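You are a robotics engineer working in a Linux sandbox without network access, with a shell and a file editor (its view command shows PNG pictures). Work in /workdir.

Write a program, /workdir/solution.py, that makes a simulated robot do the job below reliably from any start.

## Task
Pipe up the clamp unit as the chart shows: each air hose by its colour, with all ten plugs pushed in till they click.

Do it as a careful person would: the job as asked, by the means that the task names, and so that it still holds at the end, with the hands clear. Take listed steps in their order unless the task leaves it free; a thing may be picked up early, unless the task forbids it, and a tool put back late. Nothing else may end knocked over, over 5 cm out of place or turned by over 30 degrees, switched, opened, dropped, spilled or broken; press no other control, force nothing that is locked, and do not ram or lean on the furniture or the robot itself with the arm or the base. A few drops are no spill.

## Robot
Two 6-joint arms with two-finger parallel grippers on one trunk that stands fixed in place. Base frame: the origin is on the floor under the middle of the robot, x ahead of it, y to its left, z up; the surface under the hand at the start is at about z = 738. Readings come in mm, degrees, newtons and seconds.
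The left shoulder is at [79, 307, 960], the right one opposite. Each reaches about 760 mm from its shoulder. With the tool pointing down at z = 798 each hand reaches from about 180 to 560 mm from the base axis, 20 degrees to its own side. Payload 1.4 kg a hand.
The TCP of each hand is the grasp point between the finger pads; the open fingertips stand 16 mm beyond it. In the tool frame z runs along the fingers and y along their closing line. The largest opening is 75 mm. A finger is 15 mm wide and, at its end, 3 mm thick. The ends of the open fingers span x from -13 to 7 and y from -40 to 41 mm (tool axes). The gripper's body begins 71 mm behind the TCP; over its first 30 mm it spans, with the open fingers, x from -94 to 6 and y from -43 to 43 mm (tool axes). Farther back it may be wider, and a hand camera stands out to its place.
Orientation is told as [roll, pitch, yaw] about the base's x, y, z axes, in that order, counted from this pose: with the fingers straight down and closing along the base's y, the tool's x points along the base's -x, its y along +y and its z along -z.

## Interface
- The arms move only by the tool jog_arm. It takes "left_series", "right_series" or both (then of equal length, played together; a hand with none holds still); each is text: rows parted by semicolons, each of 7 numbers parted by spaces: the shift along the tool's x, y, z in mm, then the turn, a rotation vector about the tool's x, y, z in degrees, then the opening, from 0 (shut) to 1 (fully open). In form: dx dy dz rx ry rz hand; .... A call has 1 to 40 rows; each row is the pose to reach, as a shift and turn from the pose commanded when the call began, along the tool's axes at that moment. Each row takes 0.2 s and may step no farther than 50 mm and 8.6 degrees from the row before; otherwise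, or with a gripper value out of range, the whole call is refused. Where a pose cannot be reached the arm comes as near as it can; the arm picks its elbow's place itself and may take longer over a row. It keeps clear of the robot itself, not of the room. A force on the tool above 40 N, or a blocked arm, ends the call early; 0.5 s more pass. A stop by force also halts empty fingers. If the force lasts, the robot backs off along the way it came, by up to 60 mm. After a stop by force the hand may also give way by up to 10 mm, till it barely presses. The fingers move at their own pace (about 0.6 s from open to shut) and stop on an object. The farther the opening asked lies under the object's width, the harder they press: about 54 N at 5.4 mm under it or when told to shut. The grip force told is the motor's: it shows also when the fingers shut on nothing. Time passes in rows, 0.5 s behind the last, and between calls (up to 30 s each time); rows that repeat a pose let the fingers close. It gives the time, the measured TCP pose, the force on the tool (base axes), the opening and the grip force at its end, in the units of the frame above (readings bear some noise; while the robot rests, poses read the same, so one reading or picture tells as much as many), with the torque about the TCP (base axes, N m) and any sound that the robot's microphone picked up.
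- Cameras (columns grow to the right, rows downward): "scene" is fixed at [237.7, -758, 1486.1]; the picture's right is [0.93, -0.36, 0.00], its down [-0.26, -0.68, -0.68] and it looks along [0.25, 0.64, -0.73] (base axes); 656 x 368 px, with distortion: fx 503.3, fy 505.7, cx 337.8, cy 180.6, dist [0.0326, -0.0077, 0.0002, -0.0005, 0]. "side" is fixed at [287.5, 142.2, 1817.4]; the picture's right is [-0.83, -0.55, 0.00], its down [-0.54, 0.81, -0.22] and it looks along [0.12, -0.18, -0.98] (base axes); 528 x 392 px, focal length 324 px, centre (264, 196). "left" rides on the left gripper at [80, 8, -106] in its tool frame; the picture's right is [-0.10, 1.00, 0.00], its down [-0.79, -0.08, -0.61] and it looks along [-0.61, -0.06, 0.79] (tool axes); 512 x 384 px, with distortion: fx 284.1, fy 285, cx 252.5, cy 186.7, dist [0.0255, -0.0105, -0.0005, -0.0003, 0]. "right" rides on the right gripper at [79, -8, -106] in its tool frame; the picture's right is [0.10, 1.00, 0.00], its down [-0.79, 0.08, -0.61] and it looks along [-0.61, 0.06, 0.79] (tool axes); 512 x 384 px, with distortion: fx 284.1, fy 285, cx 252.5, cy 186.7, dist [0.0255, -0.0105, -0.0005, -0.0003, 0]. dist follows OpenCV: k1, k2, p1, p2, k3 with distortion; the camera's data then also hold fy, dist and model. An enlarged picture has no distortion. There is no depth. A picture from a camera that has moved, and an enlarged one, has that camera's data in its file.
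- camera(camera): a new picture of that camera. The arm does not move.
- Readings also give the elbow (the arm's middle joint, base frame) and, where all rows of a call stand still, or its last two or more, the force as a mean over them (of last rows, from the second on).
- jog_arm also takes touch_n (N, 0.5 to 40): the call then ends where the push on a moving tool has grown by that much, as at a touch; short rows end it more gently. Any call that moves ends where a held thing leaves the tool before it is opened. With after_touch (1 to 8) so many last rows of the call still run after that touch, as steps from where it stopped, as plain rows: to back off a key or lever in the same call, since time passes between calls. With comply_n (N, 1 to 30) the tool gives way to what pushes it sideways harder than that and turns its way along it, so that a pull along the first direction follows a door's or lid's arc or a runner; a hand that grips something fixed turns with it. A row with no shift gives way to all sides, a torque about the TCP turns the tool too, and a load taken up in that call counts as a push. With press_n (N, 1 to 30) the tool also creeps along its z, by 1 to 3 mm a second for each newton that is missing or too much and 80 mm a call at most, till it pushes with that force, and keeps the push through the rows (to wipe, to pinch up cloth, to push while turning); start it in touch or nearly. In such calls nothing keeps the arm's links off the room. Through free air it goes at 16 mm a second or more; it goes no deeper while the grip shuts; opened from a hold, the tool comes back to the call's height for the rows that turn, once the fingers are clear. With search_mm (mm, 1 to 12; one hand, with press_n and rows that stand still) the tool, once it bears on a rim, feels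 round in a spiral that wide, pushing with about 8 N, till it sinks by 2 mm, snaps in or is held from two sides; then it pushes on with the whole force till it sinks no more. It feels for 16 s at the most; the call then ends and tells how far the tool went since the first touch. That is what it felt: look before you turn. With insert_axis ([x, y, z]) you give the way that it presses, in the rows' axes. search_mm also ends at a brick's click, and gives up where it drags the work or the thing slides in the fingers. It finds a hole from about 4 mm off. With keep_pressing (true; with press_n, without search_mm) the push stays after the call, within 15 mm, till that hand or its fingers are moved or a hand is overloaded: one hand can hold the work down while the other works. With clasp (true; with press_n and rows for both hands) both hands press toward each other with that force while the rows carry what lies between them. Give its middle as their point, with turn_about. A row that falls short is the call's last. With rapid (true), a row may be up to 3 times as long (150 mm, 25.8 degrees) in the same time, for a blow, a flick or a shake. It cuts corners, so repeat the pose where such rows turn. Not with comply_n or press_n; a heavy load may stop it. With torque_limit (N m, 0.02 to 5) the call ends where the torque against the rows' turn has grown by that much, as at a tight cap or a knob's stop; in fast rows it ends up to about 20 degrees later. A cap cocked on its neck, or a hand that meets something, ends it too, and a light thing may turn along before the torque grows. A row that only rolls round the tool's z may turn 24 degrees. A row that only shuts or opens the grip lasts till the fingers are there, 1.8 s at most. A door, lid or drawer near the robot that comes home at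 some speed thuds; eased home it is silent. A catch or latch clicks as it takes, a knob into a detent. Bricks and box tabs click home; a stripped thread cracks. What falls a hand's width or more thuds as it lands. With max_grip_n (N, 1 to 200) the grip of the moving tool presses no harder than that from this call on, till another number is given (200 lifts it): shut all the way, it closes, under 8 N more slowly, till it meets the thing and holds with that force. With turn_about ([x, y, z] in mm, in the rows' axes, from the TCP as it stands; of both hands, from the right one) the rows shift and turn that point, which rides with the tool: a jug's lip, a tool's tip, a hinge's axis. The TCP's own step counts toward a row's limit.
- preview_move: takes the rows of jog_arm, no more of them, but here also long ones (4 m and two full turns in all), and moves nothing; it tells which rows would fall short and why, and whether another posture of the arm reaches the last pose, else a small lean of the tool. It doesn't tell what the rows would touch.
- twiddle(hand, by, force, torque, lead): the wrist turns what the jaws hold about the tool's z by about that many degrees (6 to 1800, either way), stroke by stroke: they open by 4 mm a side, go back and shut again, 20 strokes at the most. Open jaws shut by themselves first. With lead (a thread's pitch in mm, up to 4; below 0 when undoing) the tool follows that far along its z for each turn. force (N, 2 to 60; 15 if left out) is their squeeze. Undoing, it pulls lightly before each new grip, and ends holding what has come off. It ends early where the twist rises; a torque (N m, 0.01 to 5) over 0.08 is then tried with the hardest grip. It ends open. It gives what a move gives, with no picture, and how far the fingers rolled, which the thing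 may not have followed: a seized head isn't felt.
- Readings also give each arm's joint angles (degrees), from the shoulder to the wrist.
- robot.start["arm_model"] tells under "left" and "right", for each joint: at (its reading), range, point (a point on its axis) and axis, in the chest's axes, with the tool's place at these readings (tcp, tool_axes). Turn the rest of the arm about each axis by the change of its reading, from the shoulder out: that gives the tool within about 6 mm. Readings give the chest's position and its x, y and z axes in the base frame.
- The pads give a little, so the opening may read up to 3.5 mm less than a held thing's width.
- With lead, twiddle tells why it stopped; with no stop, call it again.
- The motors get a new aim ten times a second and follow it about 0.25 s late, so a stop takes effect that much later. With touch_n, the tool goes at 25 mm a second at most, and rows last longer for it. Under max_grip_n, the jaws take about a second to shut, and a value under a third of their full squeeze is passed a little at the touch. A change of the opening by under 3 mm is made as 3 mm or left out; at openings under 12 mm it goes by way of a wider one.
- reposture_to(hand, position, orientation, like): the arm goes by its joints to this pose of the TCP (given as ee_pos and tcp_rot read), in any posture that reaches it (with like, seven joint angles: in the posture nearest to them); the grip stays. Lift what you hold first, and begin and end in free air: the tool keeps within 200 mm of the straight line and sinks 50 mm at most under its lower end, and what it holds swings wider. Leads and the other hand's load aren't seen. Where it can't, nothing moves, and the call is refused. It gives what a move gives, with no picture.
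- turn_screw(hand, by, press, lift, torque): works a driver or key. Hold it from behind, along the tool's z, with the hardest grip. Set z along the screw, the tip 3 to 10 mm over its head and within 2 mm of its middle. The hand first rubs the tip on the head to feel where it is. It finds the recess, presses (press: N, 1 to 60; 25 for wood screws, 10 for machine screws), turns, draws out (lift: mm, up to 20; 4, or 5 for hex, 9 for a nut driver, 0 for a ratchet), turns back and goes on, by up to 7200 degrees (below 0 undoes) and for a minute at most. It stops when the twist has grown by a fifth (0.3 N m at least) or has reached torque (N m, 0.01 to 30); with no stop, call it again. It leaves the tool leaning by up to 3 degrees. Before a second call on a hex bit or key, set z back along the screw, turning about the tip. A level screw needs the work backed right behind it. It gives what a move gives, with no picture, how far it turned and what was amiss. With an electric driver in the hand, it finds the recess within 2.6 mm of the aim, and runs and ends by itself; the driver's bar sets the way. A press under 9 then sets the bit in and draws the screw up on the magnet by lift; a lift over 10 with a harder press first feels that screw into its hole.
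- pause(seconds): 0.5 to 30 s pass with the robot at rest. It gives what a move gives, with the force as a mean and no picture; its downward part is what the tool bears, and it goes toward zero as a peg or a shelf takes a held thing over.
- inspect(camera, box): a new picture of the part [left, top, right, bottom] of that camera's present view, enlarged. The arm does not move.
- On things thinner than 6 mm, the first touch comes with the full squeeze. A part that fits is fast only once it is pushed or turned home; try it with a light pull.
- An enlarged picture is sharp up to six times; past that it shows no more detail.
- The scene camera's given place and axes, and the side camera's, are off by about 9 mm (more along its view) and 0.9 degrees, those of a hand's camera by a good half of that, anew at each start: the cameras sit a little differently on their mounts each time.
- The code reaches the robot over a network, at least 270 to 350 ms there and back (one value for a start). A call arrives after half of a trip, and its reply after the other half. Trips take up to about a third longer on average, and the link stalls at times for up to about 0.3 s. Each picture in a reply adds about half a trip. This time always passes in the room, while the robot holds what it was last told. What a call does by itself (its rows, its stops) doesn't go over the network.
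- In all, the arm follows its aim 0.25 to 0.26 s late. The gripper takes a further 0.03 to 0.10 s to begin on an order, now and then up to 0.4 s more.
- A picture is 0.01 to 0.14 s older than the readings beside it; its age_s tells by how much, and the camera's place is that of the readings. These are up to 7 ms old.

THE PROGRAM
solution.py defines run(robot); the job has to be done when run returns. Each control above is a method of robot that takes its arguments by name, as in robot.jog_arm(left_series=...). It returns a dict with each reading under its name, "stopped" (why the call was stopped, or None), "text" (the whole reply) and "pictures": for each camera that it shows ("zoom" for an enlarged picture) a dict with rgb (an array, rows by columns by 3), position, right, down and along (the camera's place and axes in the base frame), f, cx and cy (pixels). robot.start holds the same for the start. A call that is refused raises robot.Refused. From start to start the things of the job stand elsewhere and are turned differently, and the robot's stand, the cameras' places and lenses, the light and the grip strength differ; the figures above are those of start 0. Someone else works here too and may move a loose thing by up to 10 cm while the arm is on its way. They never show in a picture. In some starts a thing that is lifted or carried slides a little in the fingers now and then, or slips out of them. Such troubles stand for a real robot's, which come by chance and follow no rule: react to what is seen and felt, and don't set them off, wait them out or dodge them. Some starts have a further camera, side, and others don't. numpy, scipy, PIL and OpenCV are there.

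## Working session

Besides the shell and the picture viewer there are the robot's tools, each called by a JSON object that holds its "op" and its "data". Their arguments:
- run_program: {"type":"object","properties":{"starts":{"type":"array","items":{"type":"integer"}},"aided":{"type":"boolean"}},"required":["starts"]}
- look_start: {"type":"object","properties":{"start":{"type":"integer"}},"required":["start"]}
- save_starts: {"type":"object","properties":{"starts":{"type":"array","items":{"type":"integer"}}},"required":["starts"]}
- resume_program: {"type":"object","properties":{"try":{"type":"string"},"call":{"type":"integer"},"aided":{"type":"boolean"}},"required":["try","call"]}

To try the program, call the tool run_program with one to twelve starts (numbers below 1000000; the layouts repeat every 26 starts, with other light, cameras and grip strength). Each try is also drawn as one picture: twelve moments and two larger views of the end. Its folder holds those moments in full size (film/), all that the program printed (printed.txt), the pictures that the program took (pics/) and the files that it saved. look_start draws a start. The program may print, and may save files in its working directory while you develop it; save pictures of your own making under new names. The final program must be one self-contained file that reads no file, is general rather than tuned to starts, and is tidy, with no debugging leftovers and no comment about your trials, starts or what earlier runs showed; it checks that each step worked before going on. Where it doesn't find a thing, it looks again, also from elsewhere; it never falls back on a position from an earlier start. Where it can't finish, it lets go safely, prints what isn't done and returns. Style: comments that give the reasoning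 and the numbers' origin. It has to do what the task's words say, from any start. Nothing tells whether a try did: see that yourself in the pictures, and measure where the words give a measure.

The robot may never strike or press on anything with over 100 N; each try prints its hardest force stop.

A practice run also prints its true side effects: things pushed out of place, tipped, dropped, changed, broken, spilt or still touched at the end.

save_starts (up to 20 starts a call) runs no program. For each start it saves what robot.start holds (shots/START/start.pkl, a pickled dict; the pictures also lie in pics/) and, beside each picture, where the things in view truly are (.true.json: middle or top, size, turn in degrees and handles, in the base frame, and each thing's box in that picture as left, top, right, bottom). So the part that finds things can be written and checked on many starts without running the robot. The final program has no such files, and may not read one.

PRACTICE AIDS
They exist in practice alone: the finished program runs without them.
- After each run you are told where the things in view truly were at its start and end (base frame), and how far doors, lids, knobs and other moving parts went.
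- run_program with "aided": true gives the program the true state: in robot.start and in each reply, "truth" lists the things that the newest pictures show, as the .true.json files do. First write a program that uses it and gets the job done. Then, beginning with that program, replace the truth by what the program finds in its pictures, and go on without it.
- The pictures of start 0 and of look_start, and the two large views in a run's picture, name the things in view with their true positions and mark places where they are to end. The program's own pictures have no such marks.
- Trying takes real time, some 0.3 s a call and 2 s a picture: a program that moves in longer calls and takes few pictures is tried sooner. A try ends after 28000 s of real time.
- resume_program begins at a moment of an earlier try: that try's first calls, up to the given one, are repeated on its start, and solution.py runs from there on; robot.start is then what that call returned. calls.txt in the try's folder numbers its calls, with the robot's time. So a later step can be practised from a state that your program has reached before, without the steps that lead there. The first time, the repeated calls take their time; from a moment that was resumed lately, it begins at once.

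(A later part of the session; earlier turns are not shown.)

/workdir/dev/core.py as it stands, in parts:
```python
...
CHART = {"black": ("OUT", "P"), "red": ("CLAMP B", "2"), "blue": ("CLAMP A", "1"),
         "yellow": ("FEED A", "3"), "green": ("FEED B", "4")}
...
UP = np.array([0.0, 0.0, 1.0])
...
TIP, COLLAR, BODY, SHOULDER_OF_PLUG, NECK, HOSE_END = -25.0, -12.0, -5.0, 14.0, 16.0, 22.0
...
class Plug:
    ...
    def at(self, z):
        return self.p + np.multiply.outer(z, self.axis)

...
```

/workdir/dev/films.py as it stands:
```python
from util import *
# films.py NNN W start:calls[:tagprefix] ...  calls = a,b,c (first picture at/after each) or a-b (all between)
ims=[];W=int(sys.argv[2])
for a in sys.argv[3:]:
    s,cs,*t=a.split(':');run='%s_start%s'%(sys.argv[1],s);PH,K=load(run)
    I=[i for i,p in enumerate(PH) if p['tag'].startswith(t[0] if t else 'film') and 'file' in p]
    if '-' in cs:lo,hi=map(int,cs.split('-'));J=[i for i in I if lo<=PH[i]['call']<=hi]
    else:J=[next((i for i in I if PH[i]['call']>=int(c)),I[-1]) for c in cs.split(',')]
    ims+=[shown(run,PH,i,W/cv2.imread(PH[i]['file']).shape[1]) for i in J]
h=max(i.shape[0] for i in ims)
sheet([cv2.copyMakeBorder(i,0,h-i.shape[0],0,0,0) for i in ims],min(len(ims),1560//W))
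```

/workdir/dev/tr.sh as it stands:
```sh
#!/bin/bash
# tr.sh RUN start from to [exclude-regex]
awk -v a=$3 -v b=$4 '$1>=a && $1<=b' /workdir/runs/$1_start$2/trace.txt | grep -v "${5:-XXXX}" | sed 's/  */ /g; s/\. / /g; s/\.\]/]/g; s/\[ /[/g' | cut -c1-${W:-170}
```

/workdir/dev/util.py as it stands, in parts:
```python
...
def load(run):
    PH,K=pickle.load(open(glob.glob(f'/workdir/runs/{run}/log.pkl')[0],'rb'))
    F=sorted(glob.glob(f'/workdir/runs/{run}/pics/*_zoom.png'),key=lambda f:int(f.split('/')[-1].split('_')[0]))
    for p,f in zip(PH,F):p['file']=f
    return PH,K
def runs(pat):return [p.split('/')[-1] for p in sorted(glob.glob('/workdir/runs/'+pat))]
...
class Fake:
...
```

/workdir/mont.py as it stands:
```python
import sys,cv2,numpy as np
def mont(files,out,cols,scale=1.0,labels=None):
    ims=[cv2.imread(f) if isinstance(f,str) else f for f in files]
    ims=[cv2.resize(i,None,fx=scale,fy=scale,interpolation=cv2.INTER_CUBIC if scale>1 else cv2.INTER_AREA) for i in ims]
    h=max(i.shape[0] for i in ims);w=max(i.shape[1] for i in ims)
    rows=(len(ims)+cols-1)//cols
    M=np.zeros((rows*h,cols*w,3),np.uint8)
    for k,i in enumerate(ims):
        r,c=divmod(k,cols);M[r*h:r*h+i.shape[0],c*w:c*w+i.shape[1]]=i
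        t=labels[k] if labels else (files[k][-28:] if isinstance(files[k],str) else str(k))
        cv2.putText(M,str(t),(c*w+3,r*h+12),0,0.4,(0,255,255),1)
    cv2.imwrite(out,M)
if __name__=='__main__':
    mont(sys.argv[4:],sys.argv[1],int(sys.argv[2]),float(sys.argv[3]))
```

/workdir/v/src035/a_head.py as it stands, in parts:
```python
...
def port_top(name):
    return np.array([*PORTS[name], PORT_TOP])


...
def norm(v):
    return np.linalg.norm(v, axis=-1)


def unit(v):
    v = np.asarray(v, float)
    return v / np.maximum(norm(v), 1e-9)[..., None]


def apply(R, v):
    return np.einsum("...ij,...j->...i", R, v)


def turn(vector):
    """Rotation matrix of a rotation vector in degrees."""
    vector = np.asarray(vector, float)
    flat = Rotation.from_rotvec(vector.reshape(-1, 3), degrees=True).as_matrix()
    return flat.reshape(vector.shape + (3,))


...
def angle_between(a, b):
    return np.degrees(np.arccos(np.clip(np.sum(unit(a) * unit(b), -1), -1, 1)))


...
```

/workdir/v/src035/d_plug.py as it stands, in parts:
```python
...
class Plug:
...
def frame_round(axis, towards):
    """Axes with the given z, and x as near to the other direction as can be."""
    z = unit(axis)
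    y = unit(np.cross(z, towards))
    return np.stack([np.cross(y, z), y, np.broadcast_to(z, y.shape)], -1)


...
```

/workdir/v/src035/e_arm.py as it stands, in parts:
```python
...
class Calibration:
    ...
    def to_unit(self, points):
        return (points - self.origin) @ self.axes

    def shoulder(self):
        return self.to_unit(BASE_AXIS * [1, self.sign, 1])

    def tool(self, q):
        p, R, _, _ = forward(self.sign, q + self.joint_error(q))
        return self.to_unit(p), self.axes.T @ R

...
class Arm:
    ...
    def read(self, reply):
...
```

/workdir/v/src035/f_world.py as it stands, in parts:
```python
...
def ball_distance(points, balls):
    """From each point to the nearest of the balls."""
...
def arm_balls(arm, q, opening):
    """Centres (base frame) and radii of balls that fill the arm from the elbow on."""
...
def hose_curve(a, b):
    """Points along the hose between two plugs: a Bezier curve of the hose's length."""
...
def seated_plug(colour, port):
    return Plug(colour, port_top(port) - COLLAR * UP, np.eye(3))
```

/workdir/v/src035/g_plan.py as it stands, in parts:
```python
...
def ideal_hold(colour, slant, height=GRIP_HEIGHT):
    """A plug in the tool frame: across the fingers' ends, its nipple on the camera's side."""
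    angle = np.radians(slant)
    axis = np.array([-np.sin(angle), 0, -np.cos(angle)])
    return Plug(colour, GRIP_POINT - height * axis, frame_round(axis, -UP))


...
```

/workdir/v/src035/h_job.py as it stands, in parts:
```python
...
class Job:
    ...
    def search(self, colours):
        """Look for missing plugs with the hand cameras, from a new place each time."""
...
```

View /workdir/v/a.png

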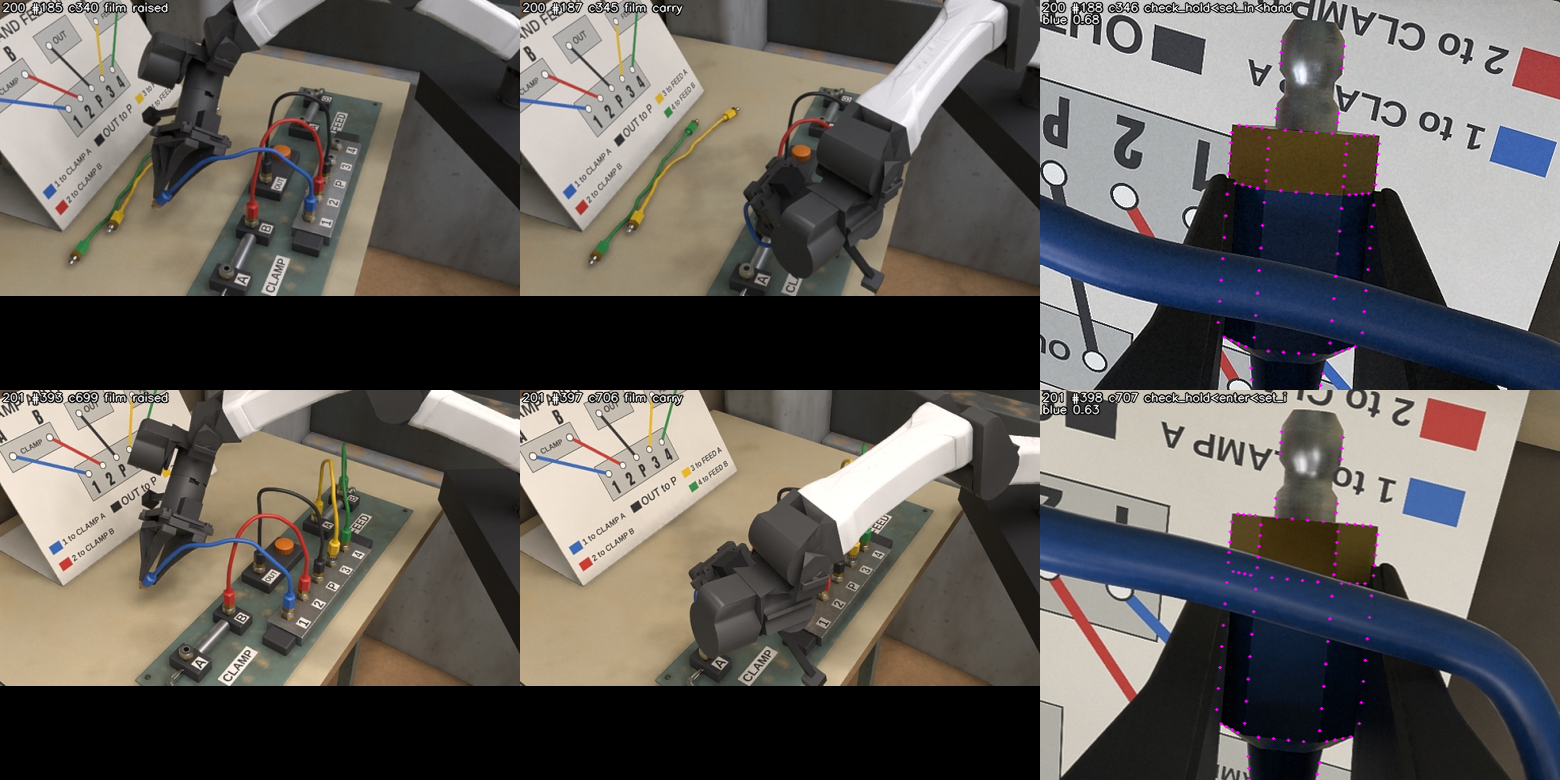

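```bash
cd /workdir/dev; W=190 ./tr.sh 035 201 222 362 "creep\|press\|hold #\| port \[" | cut -c1-190 | awk '!/!call 32[579]|!call 33[135]|stopped on its way/'; python3 films.py 035 390 201:222-361
```

```text
223 397 move raise_hose<set_in<handle 3 r [-21 37 53 77 53 102] [167 10 324] err [1.4 0.2 -3.5]
226 407 move go<carry<set_in 1 r [-20 -13 119 32 89 47] [70 -109 270] err [-1 0.7 3.2]
229 419 move go<carry<set_in 3 r [1 2 131 29 111 67] [2 -72 120] err [1 0.6 2.1]
231 428 move go<carry<set_in 3 r [27 13 140 10 152 68] [-13 -43 98] err [-1.4 -0.1 -3.4]
232 428 carried 3 side 164 aim -50
234 432 move enter<set_in<handle 1 r [27 18 141 4 153 68] [-15 -45 74] err [-2.5 -2.6 -4.4]
250 459 !call 250 jog_arm {'heard': 'snap'}
257 471 move let_go<handle<step 1 r [35 17 136 22 154 82] [-45 -29 88] err [-0.2 4.1 1.8]
258 475 move go<park<work 1 r [27 -51 122 80 91 2] [-209 -146 292] err [-1.4 -0.9 3 ]
278 475 survey yellow ['p[14 -80.7 19.6] tilt 51 az 115 s0.57']
279 475 choose cost 28/7 op 23 [-3 0 11.5] [7 14 155 -17 134 84] [14 -81 20] sl 90 h 35 {}
279 475 ## shifting the yellow hose with the right arm
281 508 move go<approach<handle 3 r [11 1 155 -1 135 89] [-7 -102 78] err [-0.6 0.2 -1.9]
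283 508 ## the yellow plug is not seen where it was
286 515 move let_go<handle<step 1 r [18 -9 152 19 138 99] [-34 -92 115] err [0.2 2.1 2.3]
287 521 move go<park<work 3 r [25 -51 122 80 91 0] [-207 -145 291] err [0.5 -0.7 2.1]
306 521 survey yellow ['p[14.1 -80.8 19.4] tilt 52 az 115 s0.58']
307 521 choose cost 88/67 op 23 [-3 -0 11.5] [6 14 155 -17 133 84] [14 -81 19] sl 90 h 35 {}
307 521 ## shifting the yellow hose with the right arm
309 551 move go<approach<handle 3 r [11 1 155 -1 135 89] [-9 -102 78] err [-3.1 0.5 -2.3]
310 551 look #189 p[0.9 -47.5 50.3] tilt 1 az -119 s0.71 in tool [16.6 -56.9 -18.4]
311 558 move go<approach<handle 3 r [37 24 126 46 166 104] [-34 -32 115] err [-1.7 1.7 -1.7]
312 558 look #190 p[0.8 -44.5 51.3] tilt 1 az -127 s0.83 in tool [-25.4 -1.7 -61.3]
313 561 move approach<handle<step 1 r [34 25 131 28 166 92] [-21 -36 94] err [-2.3 -0.7 -3.3]
315 561 look #192 p[1.7 -46 51.1] tilt 0 az -98 s0.79 in tool [-13.1 0.7 -39.9]
317 565 look #193 p[1.7 -46.4 51.2] tilt 0 az -102 s0.76 in tool [-2.3 2 -30.3]
319 569 look #194 p[0.4 -44.3 51 ] tilt 0 az -161 s0.80 in tool [1.9 -1.9 -33.1]
321 576 move lift<raise_hose<handle 1 r [30 22 130 31 160 91] [-14 -42 95] err [-5.4 1 -41.7]
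322 576 lay p[144.6 -218.4 31 ] tilt 45 az -50 s0.00
323 581 ## !call 323 jog_arm {'stopped': 'stopped in row 14 (right hand): the force on the tool passed its limit at 45 N (the readings are from after the stop); the commanded pose is now the
324 582 move go<lay_down<put_down 3 r [23 14 132 24 143 76] [-12 -43 93] err [-133.7 165.1 -14.8]
324 582 lay p[172.3 -190.6 31 ] tilt 45 az -40 s0.00
326 587 move go<lay_down<put_down 3 r [19 12 132 25 137 75] [-11 -45 94] err [-158.8 140.3 -14.2]
326 587 lay p[194.8 -158.5 31 ] tilt 45 az -30 s0.00
328 594 move go<lay_down<put_down 3 r [22 13 133 20 140 61] [-12 -43 94] err [-181.9 114 -14.1]
328 594 lay p[19 -83.6 17.7] tilt 40 az 102 s0.00
330 600 move go<lay_down<put_down 3 r [21 13 132 20 136 52] [-12 -43 94] err [-26.1 58.1 -6 ]
330 600 lay p[221.6 -6.9 31 ] tilt 45 az 10 s0.00
332 605 move go<lay_down<put_down 3 r [18 9 135 20 135 73] [-12 -45 95] err [-210.9 -22.6 -10.6]
332 605 lay p[221.6 -85.1 31 ] tilt 45 az -10 s0.00
334 611 move go<lay_down<put_down 3 r [15 7 135 19 127 64] [-10 -46 96] err [-207.3 46.3 -11.7]
334 611 lay p[225 -46 31] tilt 45 az 0 s0.00
336 616 move go<lay_down<put_down 3 r [11 2 141 10 119 50] [-10 -51 97] err [-209.8 7.1 -8.3]
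336 616 lay p[19 -83.6 17.7] tilt 40 az 102 s0.00
337 620 ## !call 337 jog_arm {'stopped': 'stopped in row 7 (right hand): the force on the tool passed its limit at 43 N (the readings are from after the stop); the commanded pose is now the 
338 621 move go<lay_down<put_down 3 r [14 -1 149 1 125 52] [-17 -53 99] err [-31.4 47.4 -1.5]
341 626 move let_go<handle<step 1 r [19 -12 146 16 127 57] [-42 -53 139] err [1.2 1.1 3 ]
342 631 move go<park<work 3 r [25 -51 122 80 90 0] [-208 -146 290] err [-0.3 -0.7 0.8]
360 631 survey yellow ['p[178.4 -215.9 10.8] tilt 102 az 89 s0.54']
361 631 choose cost 68/68 op 38 [-3 0 11.5] [-51 58 84 49 55 89] [178 -216 11] sl 62 h 3 {}
361 631 ## taking the yellow hose to port FEED A with the right arm
```

View /workdir/v/a.png

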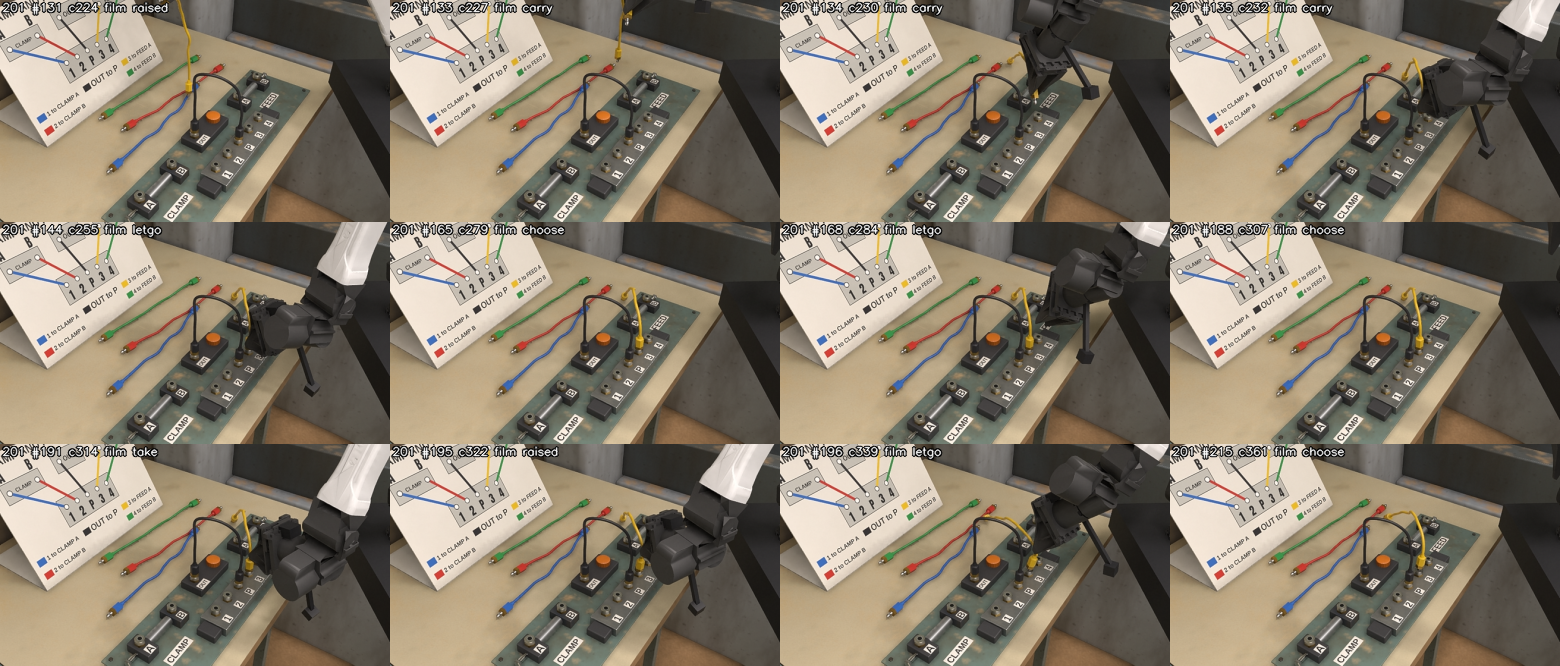

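```bash
cd /workdir/dev; W=170 ./tr.sh 035 102 652 800 "creep\|press\|hold #\| port \[\|look #\|seat " | head -48; grep -h "seat " ../runs/035_*/trace.txt | python3 -c "
import sys,re,numpy as np
R=[]
for l in sys.stdin:
    m=eval(l[l.index('['):]);R.append((m[0][0][2],m[0][1],'True' in l))
R=np.array(R);print(len(R),np.percentile(R[R[:,1]>.65,0],[0,5,50,95,100]),np.percentile(R[:,1],[0,5,25,50]),R[(R[:,1]<=.65)|(R[:,2]>0)].tolist())"; python3 films.py 035 390 102:654-780
```

```text
653 1248 survey blue []
654 1248 choose cost 106/106 op 32 [-3 -0 11.5] [-42 71 50 65 119 -68] [287 -237 8] sl 62 h 3 {}
654 1248 ## taking the green hose to port FEED B with the right arm
656 1260 move go<approach<handle 1 r [-42 68 47 71 119 -66] [286 -225 54] err [-2.9 -2.3 -4.1]
658 1263 move approach<handle<step 1 r [-41 73 40 73 119 -68] [299 -222 48] err [5.2 1.8 12.9]
661 1267 ## !call 661 jog_arm {'stopped': 'stopped in row 8 (right hand): the arm was blocked; the commanded pose is now the measured one'}
670 1284 move raise_hose<set_in<handle 3 r [-32 46 40 78 127 -79] [316 -159 283] err [1.4 0.7 -6 ]
674 1299 move go<carry<set_in 3 r [-74 20 72 74 67 -34] [161 -278 266] err [-1.4 -0.1 -2.2]
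676 1309 move go<carry<set_in 3 r [-83 25 104 61 54 -64] [89 -268 118] err [-2.4 0.7 -3.7]
678 1314 move go<carry<set_in 1 r [-96 11 138 35 29 -98] [63 -244 99] err [-2.1 0.3 -2.4]
679 1314 carried FEED B side -136 aim -15
681 1318 move enter<set_in<handle 1 r [-96 16 139 29 29 -99] [61 -243 74] err [-3.9 1.6 -4.2]
696 1344 !call 696 jog_arm {'heard': 'snap'}
703 1356 move let_go<handle<step 1 r [-101 15 135 43 29 -110] [50 -261 95] err [0.7 0.1 1.6]
704 1362 move go<park<work 3 r [25 -51 122 80 90 -0] [-161 -68 272] err [-2.1 -2.5 -0.9]
707 1362 survey green ['p[300.6 -181 18.7] tilt 48 az -1 s0.67']
708 1362 choose cost 402/402 op 32 [-3.1 -1.6 11.7] [-34 46 114 -16 151 108] [301 -181 19] sl 50 h 2 {}
708 1362 ## taking the green hose to port 4 with the right arm
710 1375 move go<approach<handle 3 r [-30 39 118 -8 152 115] [273 -148 48] err [1.5 0.9 -0.8]
712 1379 move approach<handle<step 1 r [-32 43 119 -22 152 103] [287 -161 35] err [-0.2 1.6 1.3]
719 1389 move lift<raise_hose<set_in 1 r [-34 38 117 -15 151 102] [293 -171 68] err [-3 -0.2 -5.1]
722 1401 ## !call 722 jog_arm {'heard': 'pop'}
723 1407 move go<carry<set_in 3 r [9 -12 154 38 144 92] [-11 -86 101] err [-2.8 0.1 -3.9]
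724 1407 carried 4 side 144 False
726 1411 move enter<set_in<handle 1 r [9 -7 157 30 144 92] [-12 -88 78] err [-3.8 -1.7 -3.8]
739 1433 !call 739 jog_arm {'heard': 'snap'}
746 1445 move let_go<handle<step 1 r [19 -6 150 48 142 108] [-32 -68 97] err [-0.9 0.5 2.4]
747 1447 move withdraw<park<work 1 r [19 -17 146 57 139 104] [-38 -59 136] err [-1 -0.5 1 ]
748 1454 move go<park<work 3 r [26 -51 122 80 90 0] [-160 -65 275] err [-1.7 0.3 1.7]
757 1454 ## the green plug has come out of port FEED B
766 1471 move go<search<survey 1 r [-22 -16 124 53 116 -39] [57 -145 226] err [-7 -1.6 -11.5]
768 1475 move go<search<survey 1 r [-32 23 87 61 78 -65] [182 -62 181] err [-1.7 -1 -0.9]
770 1483 move go<search<survey 3 r [31 27 97 81 110 -95] [-29 94 162] err [-3.4 -1.2 -2.4]
774 1495 move go<search<survey 3 r [-86 9 104 56 79 -59] [62 -357 179] err [-1.7 -1.4 -2.9]
776 1500 move go<search<survey 1 r [-21 34 57 78 72 -112] [226 62 243] err [-5.2 4.2 1 ]
778 1505 move go<search<survey 1 r [46 58 39 81 137 -102] [-53 350 214] err [-10.2 0.7 0.7]
780 1511 move go<search<survey 1 r [-58 31 75 77 78 -112] [205 -233 178] err [-0.2 -3.2 -4.3]
782 1515 move go<search<survey 1 r [9 -7 118 52 121 -93] [79 15 249] err [-3.1 2.2 0.9]
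784 1519 move go<search<survey 1 r [70 1 122 81 123 -89] [-146 55 218] err [-1.8 -1.1 -2.5]
785 1519 survey green []
786 1519 ## no plug is found within reach
787 1526 move go<park<work 1 r [24 -51 122 80 89 -1] [-160 -66 276] err [-1.4 -0.6 2.8]
795 1535 move go<search<survey 1 r [-22 -17 124 53 115 -40] [58 -147 229] err [-5.6 -3.4 -8.9]
797 1538 move go<search<survey 1 r [-32 23 87 61 78 -65] [182 -62 180] err [-1.9 -0.6 -2.3]
799 1546 move go<search<survey 3 r [31 27 97 81 110 -95] [-29 93 162] err [-3.4 -2.2 -1.6]
90 [-0.6  -0.6  -0.3   0.81  1.6 ] [0.03   0.166  0.4225 0.57  ] [[1.3, 0.37, 0.0], [-1.4, 0.3, 0.0], [2.4, 0.33, 0.0], [1.5, 0.25, 0.0], [-0.3, 0.36, 0.0], [0.9, 0.21, 0.0], [2.2, 0.38, 0.0], [9.1, 0.34, 0.0], [-14.8, 0.11, 1.0], [1.0, 0.37, 0.0], [-0.2, 0.5, 0.0], [-0.5, 0.53, 0.0], [-0.5, 0.56, 0.0], [-0.3, 0.43, 0.0], [-0.7, 0.43, 0.0], [-0.3, 0.57, 0.0], [-0.5, 0.53, 0.0], [0.0, 0.56, 0.0], [3.6, 0.03, 0.0], [-2.3, 0.13, 0.0], [-0.4, 0.09, 0.0], [0.1, 0.04, 0.0], [-0.7, 0.59, 0.0], [-0.3, 0.57, 0.0], [0.0, 0.6, 0.0], [-0.3, 0.65, 0.0], [-0.8, 0.58, 0.0], [1.1, 0.65, 0.0], [-0.4, 0.57, 0.0], [-0.3, 0.52, 0.0], [-1.1, 0.42, 0.0], [-0.1, 0.5, 0.0], [0.1, 0.57, 0.0], [-0.2, 0.44, 0.0], [0.1, 0.5, 0.0], [-0.3, 0.28, 0.0], [-0.6, 0.37, 0.0], [-0.2, 0.37, 0.0], [-0.2, 0.36, 0.0], [0.1, 0.37, 0.0], [1.1, 0.52, 0.0], [7.7, 0.25, 0.0], [0.8, 0.4, 0.0], [-0.2, 0.31, 0.0], [0.0, 0.43, 0.0], [-0.4, 0.61, 0.0], [-0.3, 0.57, 0.0], [-0.4, 0.65, 0.0], [-0.3, 0.65, 0.0], [-0.1, 0.52, 0.0], [-0.6, 0.63, 0.0], [-0.9, 0.63, 0.0], [-0.1, 0.65, 0.0], [-0.3, 0.54, 0.0], [-0.4, 0.53, 0.0], [-0.3, 0.62, 0.0], [-0.6, 0.46, 0.0], [0.0, 0.5, 0.0], [-0.3, 0.64, 0.0], [-0.3, 0.52, 0.0]]
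```

View /workdir/v/a.png

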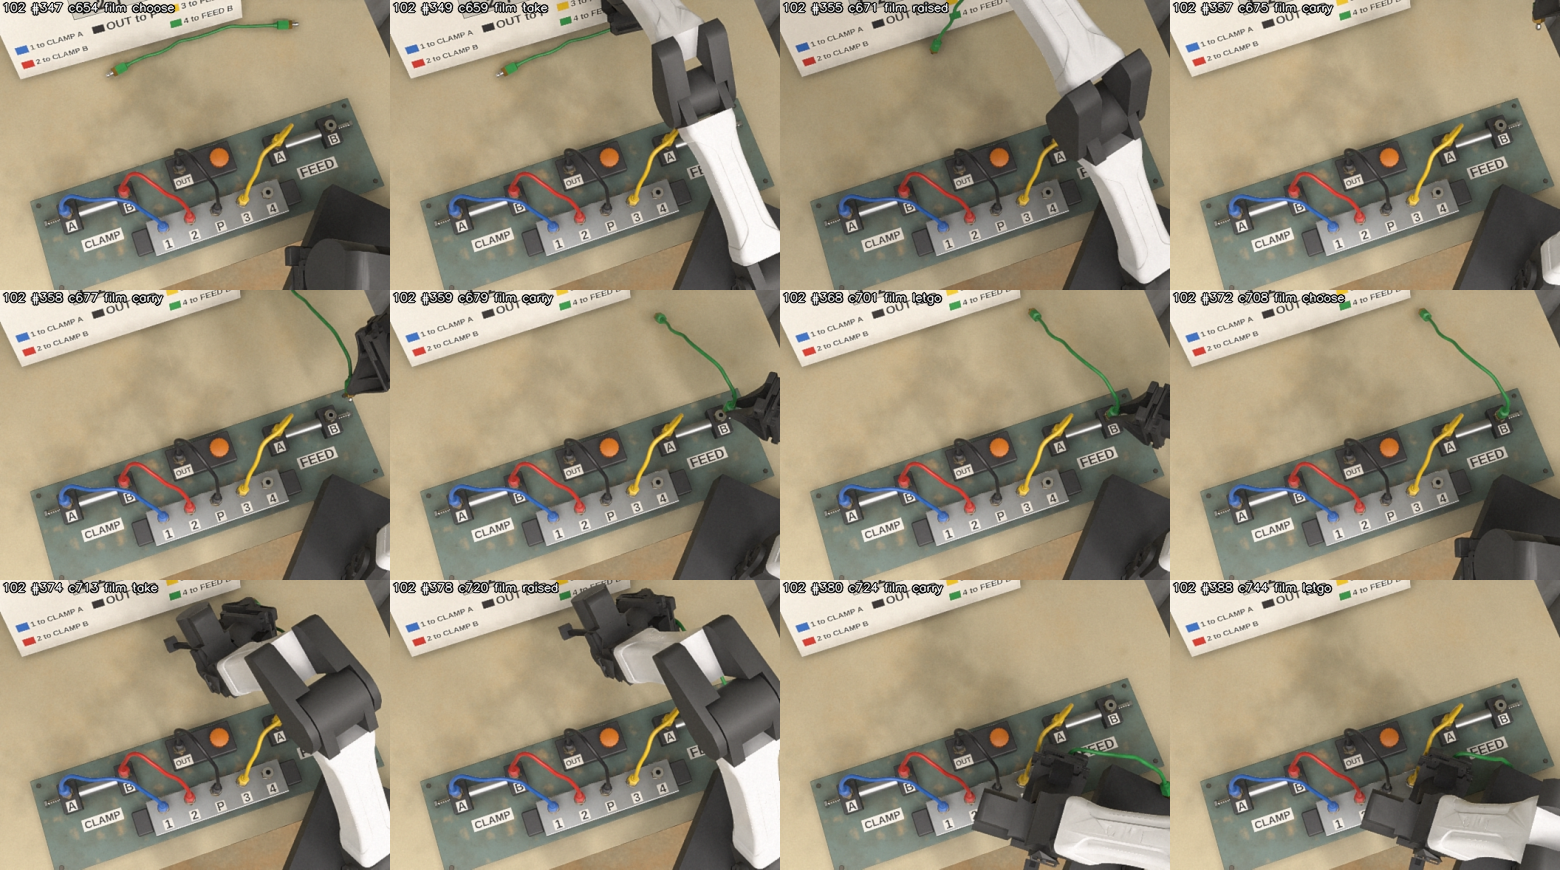

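```bash
cd /workdir/dev; ls ../shots | tr '\n' ' '; grep -n "^HOSE_LENGTH\|^TIP\|HOSE_END *=\|COLLAR.*=\|JOINT_LOW *=\|JOINT_HIGH *=\|^JOINT" ../src/*.py | head; cat t_ports.py; cat > t_wind.py <<'EOF'
from util import *
import re
az=lambda v:np.degrees(np.arctan2(v[...,1],v[...,0]))
out=[]
for run in runs(sys.argv[1]):
    PH,K=load(run);L=open('../runs/%s/trace.txt'%run).read().split('\n')
    T=[(int(l.split()[0]),*re.search(r'taking the (\w+) hose to port (.*) with',l).groups()) for l in L if 'taking the' in l]
    for n,c,port in T:
        j=next(j for j in K['jobs'] if j['n']>=n);an=[p for p in CHART[c] if p in j['seated']]
        nx=min([x['n'] for x in K['jobs'] if x['n']>n]+[1e9])
        C=[x for x in K['calls'] if n<x['n']<nx and 'carry' in x['tag']]
        if not an or not C:continue
        m=K[C[0]['side']];q=np.vstack([x['cmd'] for x in C]);p,R=m.tool(q);h=ideal_hold(c,58);P=p+R@h.p;A=R@h.axis
        s=seated_plug(c,an[0]);d=norm(s.at(HOSE_END+30)-P-(HOSE_END+30)*A);d0=norm(s.at(HOSE_END)-P-HOSE_END*A)
        H=az(apply(turn(unit(np.cross(A,UP))*angle_between(A,UP)[:,None]),-R[:,:,2]));ph=np.unwrap(H-az(s.p-P),period=360);ph-=ph[0]//360*360
        bad=' '.join(l.split('##')[1][-22:] for l in L if '##' in l and n<int(l.split()[0])<nx)[:50]
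        out.append((d.max(),abs(ph-180).max(),'%s c%d %s>%s d %.0f d0 %.0f zmax %.0f phi %.0f..%.0f [%.0f %.0f] %s'%(run,n,c,port,d.max(),d0.max(),P[:,2].max(),ph[0],ph[-1],ph.min(),ph.max(),bad)))
print(len(out))
for o in sorted(out)[-6:]:print(o[2])
print()
for o in sorted(out,key=lambda o:o[1])[-14:]:print(o[2])
EOF
python3 t_wind.py '03[25]_*'
```

```text
0 1 10 100 101 102 103 104 105 106 107 108 109 11 110 111 112 113 114 115 116 117 118 119 12 13 14 15 16 17 18 19 2 20 21 22 23 24 25 3 4 5 6 7 8 9 ../src/b_kin.py:7:JOINT_LOW = np.array([-148, -88, 24, -88, 2, -118.0])      # but for the elbow, which is straight at 14
../src/b_kin.py:8:JOINT_HIGH = np.array([173, 118, 175, 88, 178, 118.0])
../src/d_plug.py:5:TIP, COLLAR, BODY, SHOULDER_OF_PLUG, NECK, HOSE_END = -25.0, -12.0, -5.0, 14.0, 16.0, 22.0
from util import *
az=lambda v:np.degrees(np.arctan2(v[1],v[0]))
for run,done in(('032_start8',[]),('032_start8',['blue','red','black']),('032_start8',['blue','red','black','green'])):
    PH,K=load(run);job=thaw(K,0);job.loose={c:[] for c in CHART};job.seated={p for c in done for p in CHART[c]};job.curves={c:hose_curve(*job.ends(c)) for c in done}
    print(done)
    for c in CHART:
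        for port in CHART[c][::-1] if c not in done else ():
            o=[]
            for arm in job.arms:
                for sl in(54,62):
                    h=ideal_hold(c,sl);s,cost=best_side(job.obstacles(arm,seated_plug(c,port)),h,port,CHART[c][1] if port==CHART[c][0] else None)
                    if np.isfinite(cost):
                        q=arm.model.joints(*tool_for(h,seated_plug(c,port).p,UP,s));l,room=bear_down(arm,q,h,28)
                        o.append('%s%d h%.0f c%.0f room %.0f/%.0f ov %.2f'%(arm.side[0],sl,az(s),cost,self_clearance(arm,q),room,overreach(arm,q,q+l)))
            print('  ',port,' | '.join(o))
110
032_start4 c181 black>OUT d 199 d0 223 zmax 121 phi 259..239 [239 259] 
032_start119 c302 yellow>FEED A d 199 d0 224 zmax 104 phi 267..265 [265 277] 
032_start8 c729 black>OUT d 200 d0 220 zmax 142 phi 162..209 [161 232]  not click in port OUT  not click in port OUT ack 
035_start102 c184 yellow>FEED A d 200 d0 223 zmax 102 phi 104..125 [104 125] 
032_start8 c358 red>CLAMP B d 202 d0 227 zmax 130 phi 171..177 [171 208]  click in port CLAMP B  click in port CLAMP B  cli
035_start201 c476 red>CLAMP B d 202 d0 225 zmax 95 phi 100..81 [80 100] 

032_start102 c1009 red>CLAMP B d 192 d0 218 zmax 98 phi 115..75 [75 116] 
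035_start204 c364 yellow>FEED A d 186 d0 204 zmax 105 phi 75..114 [75 115] 
035_start200 c224 red>CLAMP B d 193 d0 214 zmax 93 phi 109..74 [74 109] 
035_start8 c289 red>CLAMP B d 189 d0 210 zmax 101 phi 82..81 [74 82] 
032_start14 c207 black>OUT d 181 d0 198 zmax 122 phi 286..243 [243 286] 
035_start102 c607 blue>CLAMP A d 187 d0 205 zmax 95 phi 101..73 [73 101] 
032_start102 c501 blue>CLAMP A d 196 d0 217 zmax 98 phi 113..72 [72 113] 
032_start2 c154 green>FEED B d 187 d0 209 zmax 120 phi 72..149 [72 149] 
032_start119 c528 green>FEED B d 172 d0 174 zmax 113 phi 264..289 [264 289] 
032_start119 c501 green>FEED B d 197 d0 219 zmax 100 phi 267..295 [267 295] se holds the hand back
035_start102 c708 green>4 d 199 d0 218 zmax 190 phi 262..206 [146 297] g_arm {'heard': 'pop'} ome out of port FEED B
035_start201 c685 blue>CLAMP A d 188 d0 204 zmax 199 phi 104..-74 [-76 104] se holds the hand back plug from port CLAMP A plug
035_start200 c326 blue>CLAMP A d 192 d0 211 zmax 203 phi 100..-81 [-81 100] se holds the hand back se holds the hand back se h
032_start12 c1109 yellow>FEED A d 193 d0 192 zmax 227 phi 229..431 [229 476] 
```

```bash
cd /workdir/dev; cat > t_one.py <<'EOF'
from util import *
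az=lambda v:np.degrees(np.arctan2(v[...,1],v[...,0]))
for run,ns,c,an in(('035_start102',(722,723),'green','FEED B'),):
    PH,K=load(run);C=[x for x in K['calls'] if x['n'] in ns];m=K[C[0]['side']];q=np.vstack([x['cmd'] for x in C])[::6];p,R=m.tool(q);h=ideal_hold(c,50);P=p+R@h.p;A=R@h.axis
    s=seated_plug(c,an);way=s.at(HOSE_END+30)-P-(HOSE_END+30)*A
    H=az(apply(turn(unit(np.cross(A,UP))*angle_between(A,UP)[:,None]),-R[:,:,2]));ph=(H-az(s.p-P))%360
    print(m.shoulder(),[(x['n'],len(x['cmd'])) for x in C])
    for i in range(len(q)):
        cu=hose_curve(Plug(c,P[i],frame_round(A[i],UP)),s);ce,r=arm_balls(Fake('right',m),q[i],17);g=ball_distance(cu,np.c_[m.to_unit(ce),r][r>11])
        print(q[i].round(),P[i].round(),'tilt %.0f az %.0f d %.0f phi %.0f 3d %.0f gap %.0f'%(angle_between(A[i],UP),az(A[i]),norm(way[i]),ph[i],angle_between(np.cross(A[i],-R[i,:,2]),np.cross(A[i],way[i])),g.min()))
EOF
python3 t_one.py; python3 - <<'EOF'
import json,glob,numpy as np
for s in list(range(0,26,5))+[100,101]:
    f=glob.glob('/workdir/shots/%d/pics/*.true.json'%s)
    if s==0:print(f,open(f[0]).read()[:500])
EOF
ls /workdir/dev/*.py /workdir/dev/*.pkl | xargs -n1 basename | tr '\n' ' '
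```

```text
[-183.  -153.1  208.7] [(723, 67)]
[-35.  36. 117. -13. 151. 102.] [ 300. -189.   77.] tilt 47 az 178 d 192 phi 259 3d 110 gap -1
[-42.  29. 115.  -2. 154. 104.] [ 282. -258.  116.] tilt 47 az 167 d 178 phi 268 3d 95 gap -3
[-50.  22. 114.   9. 156. 106.] [ 242. -326.  157.] tilt 45 az 156 d 178 phi 281 3d 79 gap 0
[-56.  15. 115.  20. 156. 108.] [ 195. -365.  186.] tilt 43 az 148 d 188 phi 293 3d 67 gap 6
[-48.   4. 122.  30. 149. 107.] [ 169. -290.  186.] tilt 34 az 165 d 150 phi 287 3d 76 gap -6
[-38.  -9. 128.  43. 141. 106.] [ 118. -218.  189.] tilt 28 az -171 d 135 phi 246 3d 108 gap -5
[-28. -23. 135.  55. 133. 106.] [  50. -168.  182.] tilt 24 az -142 d 145 phi 167 3d 174 gap 8
[-19. -36. 142.  67. 125. 106.] [ -26. -142.  168.] tilt 23 az -108 d 173 phi 149 3d 156 gap 19
[-11. -41. 146.  72. 123. 105.] [ -63. -136.  151.] tilt 22 az -89 d 186 phi 149 3d 152 gap 22
[ -3. -29. 150.  58. 132.  99.] [ -31. -122.  127.] tilt 11 az -79 d 164 phi 173 3d 174 gap 16
[  6. -17. 153.  44. 141.  94.] [  -9. -105.  103.] tilt 1 az -81 d 162 phi 196 3d 164 gap 14
[ 10. -11. 155.  38. 146.  91.] [ -1. -97.  93.] tilt 4 az 118 d 167 phi 206 3d 154 gap 14
['/workdir/shots/0/pics/000_side.true.json', '/workdir/shots/0/pics/000_scene.true.json', '/workdir/shots/0/pics/000_right.true.json', '/workdir/shots/0/pics/000_left.true.json'] {"time_s": 0.0, "things": [{"name": "black air hose", "centre": [561.0, -183.0, 742.0], "corners": [[558.0, -323.0, 746.0], [558.0, -323.0, 746.0], [563.0, -43.0, 746.0], [563.0, -43.0, 746.0]], "top_z": 746.0, "box": [228, 116, 274, 178]}, {"name": "black hose plug", "centre": [564.0, -17.0, 746.0], "size": [16.0, 18.0, 40.0], "yaw": -11.0, "tilt": 90, "foot_top_z": [738.0, 753.0], "box": [219, 177, 229, 189]}, {"name": "black hose plug",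 "centre": [557.0, -349.0, 746.0], "size": [16.0, 18.0, 4
V.pkl armfit.py armfit2.py armfit3.py ba0.py ba1.pkl ba1.py ba2.pkl ba2.py boards.pkl cal.pkl cams.pkl core.py core_old.py dog.py e.py ed.py film.py films.py fit2.pkl grasps.py harness.py kin.py pl_far.pkl pl_near.pkl px.pkl rig.py seq.py show.py sol_full.py sum.py t.py t_air.py t_balls.py t_black.py t_board.py t_boards.py t_cal.py t_cal2.py t_cal3.py t_carve.py t_carve2.py t_corner.py t_cross.py t_em.py t_em2.py t_fit2.py t_fit3.py t_g.py t_hang.py t_hold.py t_land.py t_one.py t_order.py t_park.py t_plan.py t_plug.py t_port.py t_ports.py t_push.py t_px.py t_room.py t_round.py t_rt.py t_self.py t_self2.py t_self3.py t_shape.py t_side.py t_top.py t_touch.py t_wind.py tops.py util.py 
```

```bash
cd /workdir/dev; cat t_boards.py t_order.py | head -50; python3 - <<'EOF'
from util import *
B=pickle.load(open('boards.pkl','rb'));print(type(B),list(B.items())[0] if isinstance(B,dict) else B[0])
EOF
```

```text
from util import *
B={}
for k in [*range(26),*range(100,120)]:
    st=pickle.load(open(f'/workdir/shots/{k}/start.pkl','rb'))
    T={}
    for f in glob.glob(f'/workdir/shots/{k}/pics/*.true.json'):
        t=json.load(open(f));t=t if isinstance(t,list) else t['things']
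        for x in t:T[(x['name'],tuple(x['centre']))]=x
    t=list(T.values())
    table=np.median([x['centre'][2] for x in t if 'plug' in x['name']])-7.8
    res=[]
    for n in [n for n in ("scene","side") if n in st["pictures"]]:
        v=asview(st['pictures'][n]);u=find_unit(v,738)
        if u is not None:
            R=v.R@u.R.T;o=v.p-R@u.p;o=v.p+(o-v.p)*(table-v.p[2])/(o[2]-v.p[2])
            res.append([*o,np.degrees(np.arctan2(R[1,0],R[0,0]))])
    b=np.mean(res,0);Rb=turn([0,0,b[3]])
    H={c:[(np.array(x['centre'])-b[:3])@Rb for x in t if x['name']==c+' hose plug'] for c in CHART}
    B[k]=(b,H)
    r={c:int(min(norm((Rb@p+b[:3])[:2]-[60,s*300]) for p in H[c] for s in(1,-1))) for c in H if H[c]}
    print(k,k%26,b.round(),len(res),np.ptp(res,0).round(),list(r.values()),[len(h) for h in H.values()],st['left_ee_pos'],st['right_ee_pos']) if k>25 else 0
pickle.dump(B,open('boards.pkl','wb'))
from util import *
B=pickle.load(open('boards.pkl','rb'))
def step(job,colour,done):
    then=copy.copy(job);then.seated={p for e in done for p in CHART[e]};then.loose={e:[] for e in CHART};then.curves={e:hose_curve(*then.ends(e)) for e in done};o=[]
    for port in CHART[colour][::-1]:
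        o.append('/'.join('%.0f'%c if c<900 else '-' for c in[best_side(then.obstacles(a,seated_plug(colour,port)),ideal_hold(colour,54),port)[1] for a in job.arms]));then.seated.add(port)
    return colour[:3]+' '+' '.join(o)
N=dict(k='black',b='blue',r='red',y='yellow',g='green')
for s in(17,0,7,2):
    job=fakejob(*B[s][0]);print(s,np.round(B[s][0]))
    for o in('krbyg','kbrgy','rbygk'):print('   ',' | '.join(step(job,N[c],[N[d] for d in o[:i]]) for i,c in enumerate(o)))
<class 'dict'> (0, (array([ 406.4, -139.6,  738.2,   -2.6]), {'black': [array([151.8, 129.6,   7.8]), array([ 160. , -202.3,    7.8])], 'red': [array([215.8,   0.4,   7.8]), array([ 213. , -332.1,    7.8])], 'blue': [array([164.5, 224.3,   7.8]), array([ 190.7, -106.8,    7.8])], 'yellow': [array([233.1, 213.4,   7.8]), array([ 257.3, -117.8,    7.8])], 'green': [array([273.9, 197.3,   7.8]), array([ 305. , -133.6,    7.8])]}))
```

{"op": "save_starts", "data": {"starts": [300,301,302,303,304,305,306,307,308,309,310,311,312,313,314,315,316,317,318,319]}}

```text
shots/300: start.pkl, pics/000_scene.true.json, pics/000_right.true.json, pics/000_left.true.json, pics/000_side.true.json
shots/301: start.pkl, pics/000_scene.true.json, pics/000_right.true.json, pics/000_left.true.json, pics/000_side.true.json
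shots/302: start.pkl, pics/000_scene.true.json, pics/000_right.true.json, pics/000_left.true.json, pics/000_side.true.json
shots/303: start.pkl, pics/000_scene.true.json, pics/000_right.true.json, pics/000_left.true.json, pics/000_side.true.json
shots/304: start.pkl, pics/000_scene.true.json, pics/000_right.true.json, pics/000_left.true.json, pics/000_side.true.json
shots/305: start.pkl, pics/000_scene.true.json, pics/000_right.true.json, pics/000_left.true.json, pics/000_side.true.json
shots/306: start.pkl, pics/000_scene.true.json, pics/000_right.true.json, pics/000_left.true.json, pics/000_side.true.json
shots/307: start.pkl, pics/000_scene.true.json, pics/000_right.true.json, pics/000_left.true.json, pics/000_side.true.json
shots/308: start.pkl, pics/000_scene.true.json, pics/000_right.true.json, pics/000_left.true.json, pics/000_side.true.json
shots/309: start.pkl, pics/000_scene.true.json, pics/000_right.true.json, pics/000_left.true.json, pics/000_side.true.json
shots/310: start.pkl, pics/000_scene.true.json, pics/000_right.true.json, pics/000_left.true.json, pics/000_side.true.json
shots/311: start.pkl, pics/000_scene.true.json, pics/000_right.true.json, pics/000_left.true.json, pics/000_side.true.json
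shots/312: start.pkl, pics/000_scene.true.json, pics/000_right.true.json, pics/000_left.true.json, pics/000_side.true.json
shots/313: start.pkl, pics/000_scene.true.json, pics/000_right.true.json, pics/000_left.true.json, pics/000_side.true.json
shots/314: start.pkl, pics/000_scene.true.json, pics/000_right.true.json, pics/000_left.true.json, pics/000_side.true.json
shots/315: start.pkl, pics/000_scene.true.json, pics/000_right.true.json, pics/000_left.true.json, pics/000_side.true.json
shots/316: start.pkl, pics/000_scene.true.json, pics/000_right.true.json, pics/000_left.true.json, pics/000_side.true.json
shots/317: start.pkl, pics/000_scene.true.json, pics/000_right.true.json, pics/000_left.true.json, pics/000_side.true.json
shots/318: start.pkl, pics/000_scene.true.json, pics/000_right.true.json, pics/000_left.true.json, pics/000_side.true.json
shots/319: start.pkl, pics/000_scene.true.json, pics/000_right.true.json, pics/000_left.true.json, pics/000_side.true.json
```

```bash
cd /workdir/dev; sed -i 's/\[\*range(26),\*range(100,120)\]/[*range(26),*range(100,120),*range(300,320)]/; /^    print(k,k%26/d' t_boards.py; sed -i 's/    b=np.mean(res,0)/    if not res:print("no unit",k);continue\n    b=np.mean(res,0)/' t_boards.py; time python3 t_boards.py; python3 - <<'EOF'
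from util import *
B=pickle.load(open('boards.pkl','rb'))
print(' '.join('%d:%d,%d,%d(%d)'%(k,b[0],b[1],b[3],sum(map(len,H.values()))) for k,(b,H) in sorted(B.items(),key=lambda e:e[1][0][3])))
EOF
```

```text
308:437,-245,-58(10) 102:312,-319,-46(10) 310:316,-343,-45(10) 111:412,-235,-40(10) 105:369,-266,-40(10) 311:375,-321,-39(10) 114:282,-127,-15(10) 10:273,-146,-14(10) 13:372,-221,-13(10) 100:421,102,-13(10) 117:364,-207,-12(10) 22:416,115,-12(10) 8:231,-188,-11(10) 112:217,-181,-11(10) 113:350,-91,-10(10) 9:451,-77,-9(10) 23:409,-119,-9(10) 101:419,-114,-9(10) 309:411,-119,-9(10) 17:489,-58,-9(10) 303:309,0,-8(10) 3:327,-88,-8(10) 107:321,-101,-7(10) 315:334,-85,-7(10) 318:447,-49,-7(10) 6:449,-54,-6(10) 110:358,-46,-6(10) 11:359,-164,-6(10) 115:396,148,-5(10) 314:220,24,-4(10) 2:224,19,-4(10) 317:363,-98,-3(10) 106:226,22,-3(10) 5:374,-120,-3(10) 104:458,-166,-3(10) 109:476,-98,-3(10) 20:452,-26,-3(10) 312:445,-153,-3(10) 306:305,20,-3(10) 0:406,-139,-2(10) 316:306,26,-2(10) 108:462,-33,-2(10) 4:450,-19,-2(10) 24:393,-20,-1(10) 12:456,79,0(10) 116:360,32,0(10) 21:350,-96,1(10) 307:353,-81,1(10) 25:352,26,4(10) 7:273,-85,4(10) 319:278,-97,4(10) 313:261,-10,4(10) 103:346,34,4(10) 1:267,11,5(10) 300:465,130,5(10) 118:265,20,6(10) 14:472,143,6(10) 19:221,15,8(10) 305:232,6,8(10) 304:291,44,9(10) 18:278,44,9(10) 301:443,124,11(10) 15:307,34,11(10) 16:374,-19,13(10) 119:396,288,55(10) 302:334,328,58(10)
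real	0m48.850s
user	0m48.519s
sys	0m0.716s
```

```bash
cd /workdir/dev; cat > t_land.py <<'EOF'
from util import *
import re
az=lambda v:np.degrees(np.arctan2(v[1],v[0]))
E=[]
for run in runs(sys.argv[1]):
    L=open('../runs/%s/trace.txt'%run).read().split('\n');PH,K=load(run)
    for l in L:
        m=re.search(r'carried (.*) side (\S+) aim (\S+)',l)
        if not m:continue
        n=int(l.split()[0]);port=m[1];c=next(c for c in CHART if port in CHART[c]);j=next(j for j in K['jobs'] if j['n']>n)
        if port not in j['seated'] or not j['loose'][c]:print(run,n,'none');continue
        p=j['loose'][c][0];v=p.p-port_top(port);rel=(float(m[2])-float(m[3])+180)%360-180
        E.append((az(v)-float(m[3]),rel,norm(v[:2]),angle_between(p.axis,UP),'%s:%d %s aim %s'%(run[9:],n,port,m[3])))
print(len(E),np.percentile([abs(e[0]) for e in E],[25,50,75,90]),np.percentile([e[2] for e in E],[0,10,50,90,100]))
print('; '.join('%s err %.0f rel %.0f r %.0f t %.0f'%(e[4],*e[:4]) for e in sorted(E,key=lambda e:-abs(e[0]))[:14]))
EOF
python3 t_land.py '035_*'; W=200 ./tr.sh 035 201 725 800 "creep\|press\|hold #\| port \[\|move" | head -24
```

```text
58 [ 6.6 13.5 28.6 39.5] [ 37.4 205.7 225.9 234.  237.8]
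21:201 3 aim -45 err 57 rel -75 r 229 t 48; 8:518 FEED A aim -35 err 56 rel -73 r 230 t 49; 205:332 3 aim -35 err 51 rel -73 r 233 t 51; 204:188 3 aim -25 err 51 rel -75 r 219 t 115; 209:392 3 aim -15 err 50 rel -73 r 229 t 50; 21:324 2 aim 50 err -49 rel 94 r 229 t 45; 201:655 1 aim -10 err 35 rel 166 r 213 t 37; 12:287 2 aim 50 err -35 rel 74 r 214 t 44; 209:191 2 aim 20 err 33 rel -88 r 228 t 47; 102:553 1 aim -10 err 32 rel 170 r 219 t 39; 4:805 4 aim -50 err 31 rel -74 r 210 t 33; 200:295 1 aim -10 err 31 rel 166 r 220 t 38; 8:412 P aim 20 err 30 rel -92 r 234 t 49; 204:261 2 aim 50 err -29 rel 94 r 207 t 38
727 1344 ## something keeps the blue plug from port CLAMP A
727 1344 ## the blue plug does not go into port CLAMP A
727 1344 lay p[221.6 52.9 31 ] tilt 45 az -10 s0.67
738 1374 survey blue ['p[129.2 210.4 15.2] tilt 65 az -62 s0.66']
739 1374 choose cost 330/5 op 32 [-3 0 11.5] [4 75 41 51 70 108] [129 210 15] sl -90 h 4 {}
739 1374 ## shifting the blue hose with the right arm
742 1387 look #416 p[128.1 209.6 12.5] tilt 65 az -62 s0.88 in tool [-44.7 -1.8 -17.3]
745 1390 look #418 p[129.2 210.7 12.7] tilt 65 az -62 s0.85 in tool [-22.5 -7.6 -9.3]
747 1394 look #419 p[129.4 210.3 13.1] tilt 65 az -62 s0.87 in tool [-14.8 -3.6 -4.8]
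749 1398 look #420 p[128.7 210.6 12.5] tilt 65 az -63 s0.75 in tool [-10.3 -9.1 -9.5]
751 1401 look #421 p[130.1 211.7 13.5] tilt 65 az -61 s0.86 in tool [-12.2 3.4 -5.4]
753 1404 look #422 p[129.8 211.3 13.1] tilt 65 az -61 s0.83 in tool [-2.8 -2.9 -3.4]
757 1411 lay p[144.6 -80.4 27.9] tilt 45 az -50 s0.62
774 1441 survey blue ['p[155.5 211.1 13.6] tilt 65 az -41 s0.95']
775 1441 choose cost 236/236 op 32 [-3 0 11.5] [18 74 40 43 99 -73] [156 211 14] sl 62 h 3 {}
775 1441 ## taking the blue hose to port CLAMP A with the right arm
777 1452 look #436 p[153.8 212.8 12.9] tilt 65 az -41 s0.91 in tool [-37.5 1.3 -18.8]
780 1455 look #438 p[160 209 11.2] tilt 76 az -40 s0.88 in tool [-21 -0.7 -12.7]
782 1458 look #439 p[155.2 212.8 9.4] tilt 85 az -36 s0.91 in tool [-5 -1.3 6.3]
784 1462 look #440 p[150.3 215.6 9.8] tilt 84 az -35 s0.84 in tool [-4.2 -5.2 5.1]
786 1465 look #441 p[143.4 218.1 10.9] tilt 81 az -35 s0.93 in tool [-10 -1.7 2 ]
788 1468 look #442 p[141.9 219.6 10.4] tilt 83 az -36 s0.93 in tool [-5.1 -5.3 0.3]
788 1468 ## the fingers do not get round the blue plug
793 1479 survey blue ['p[141.9 219.6 10.4] tilt 90 az -36 s0.93']
```

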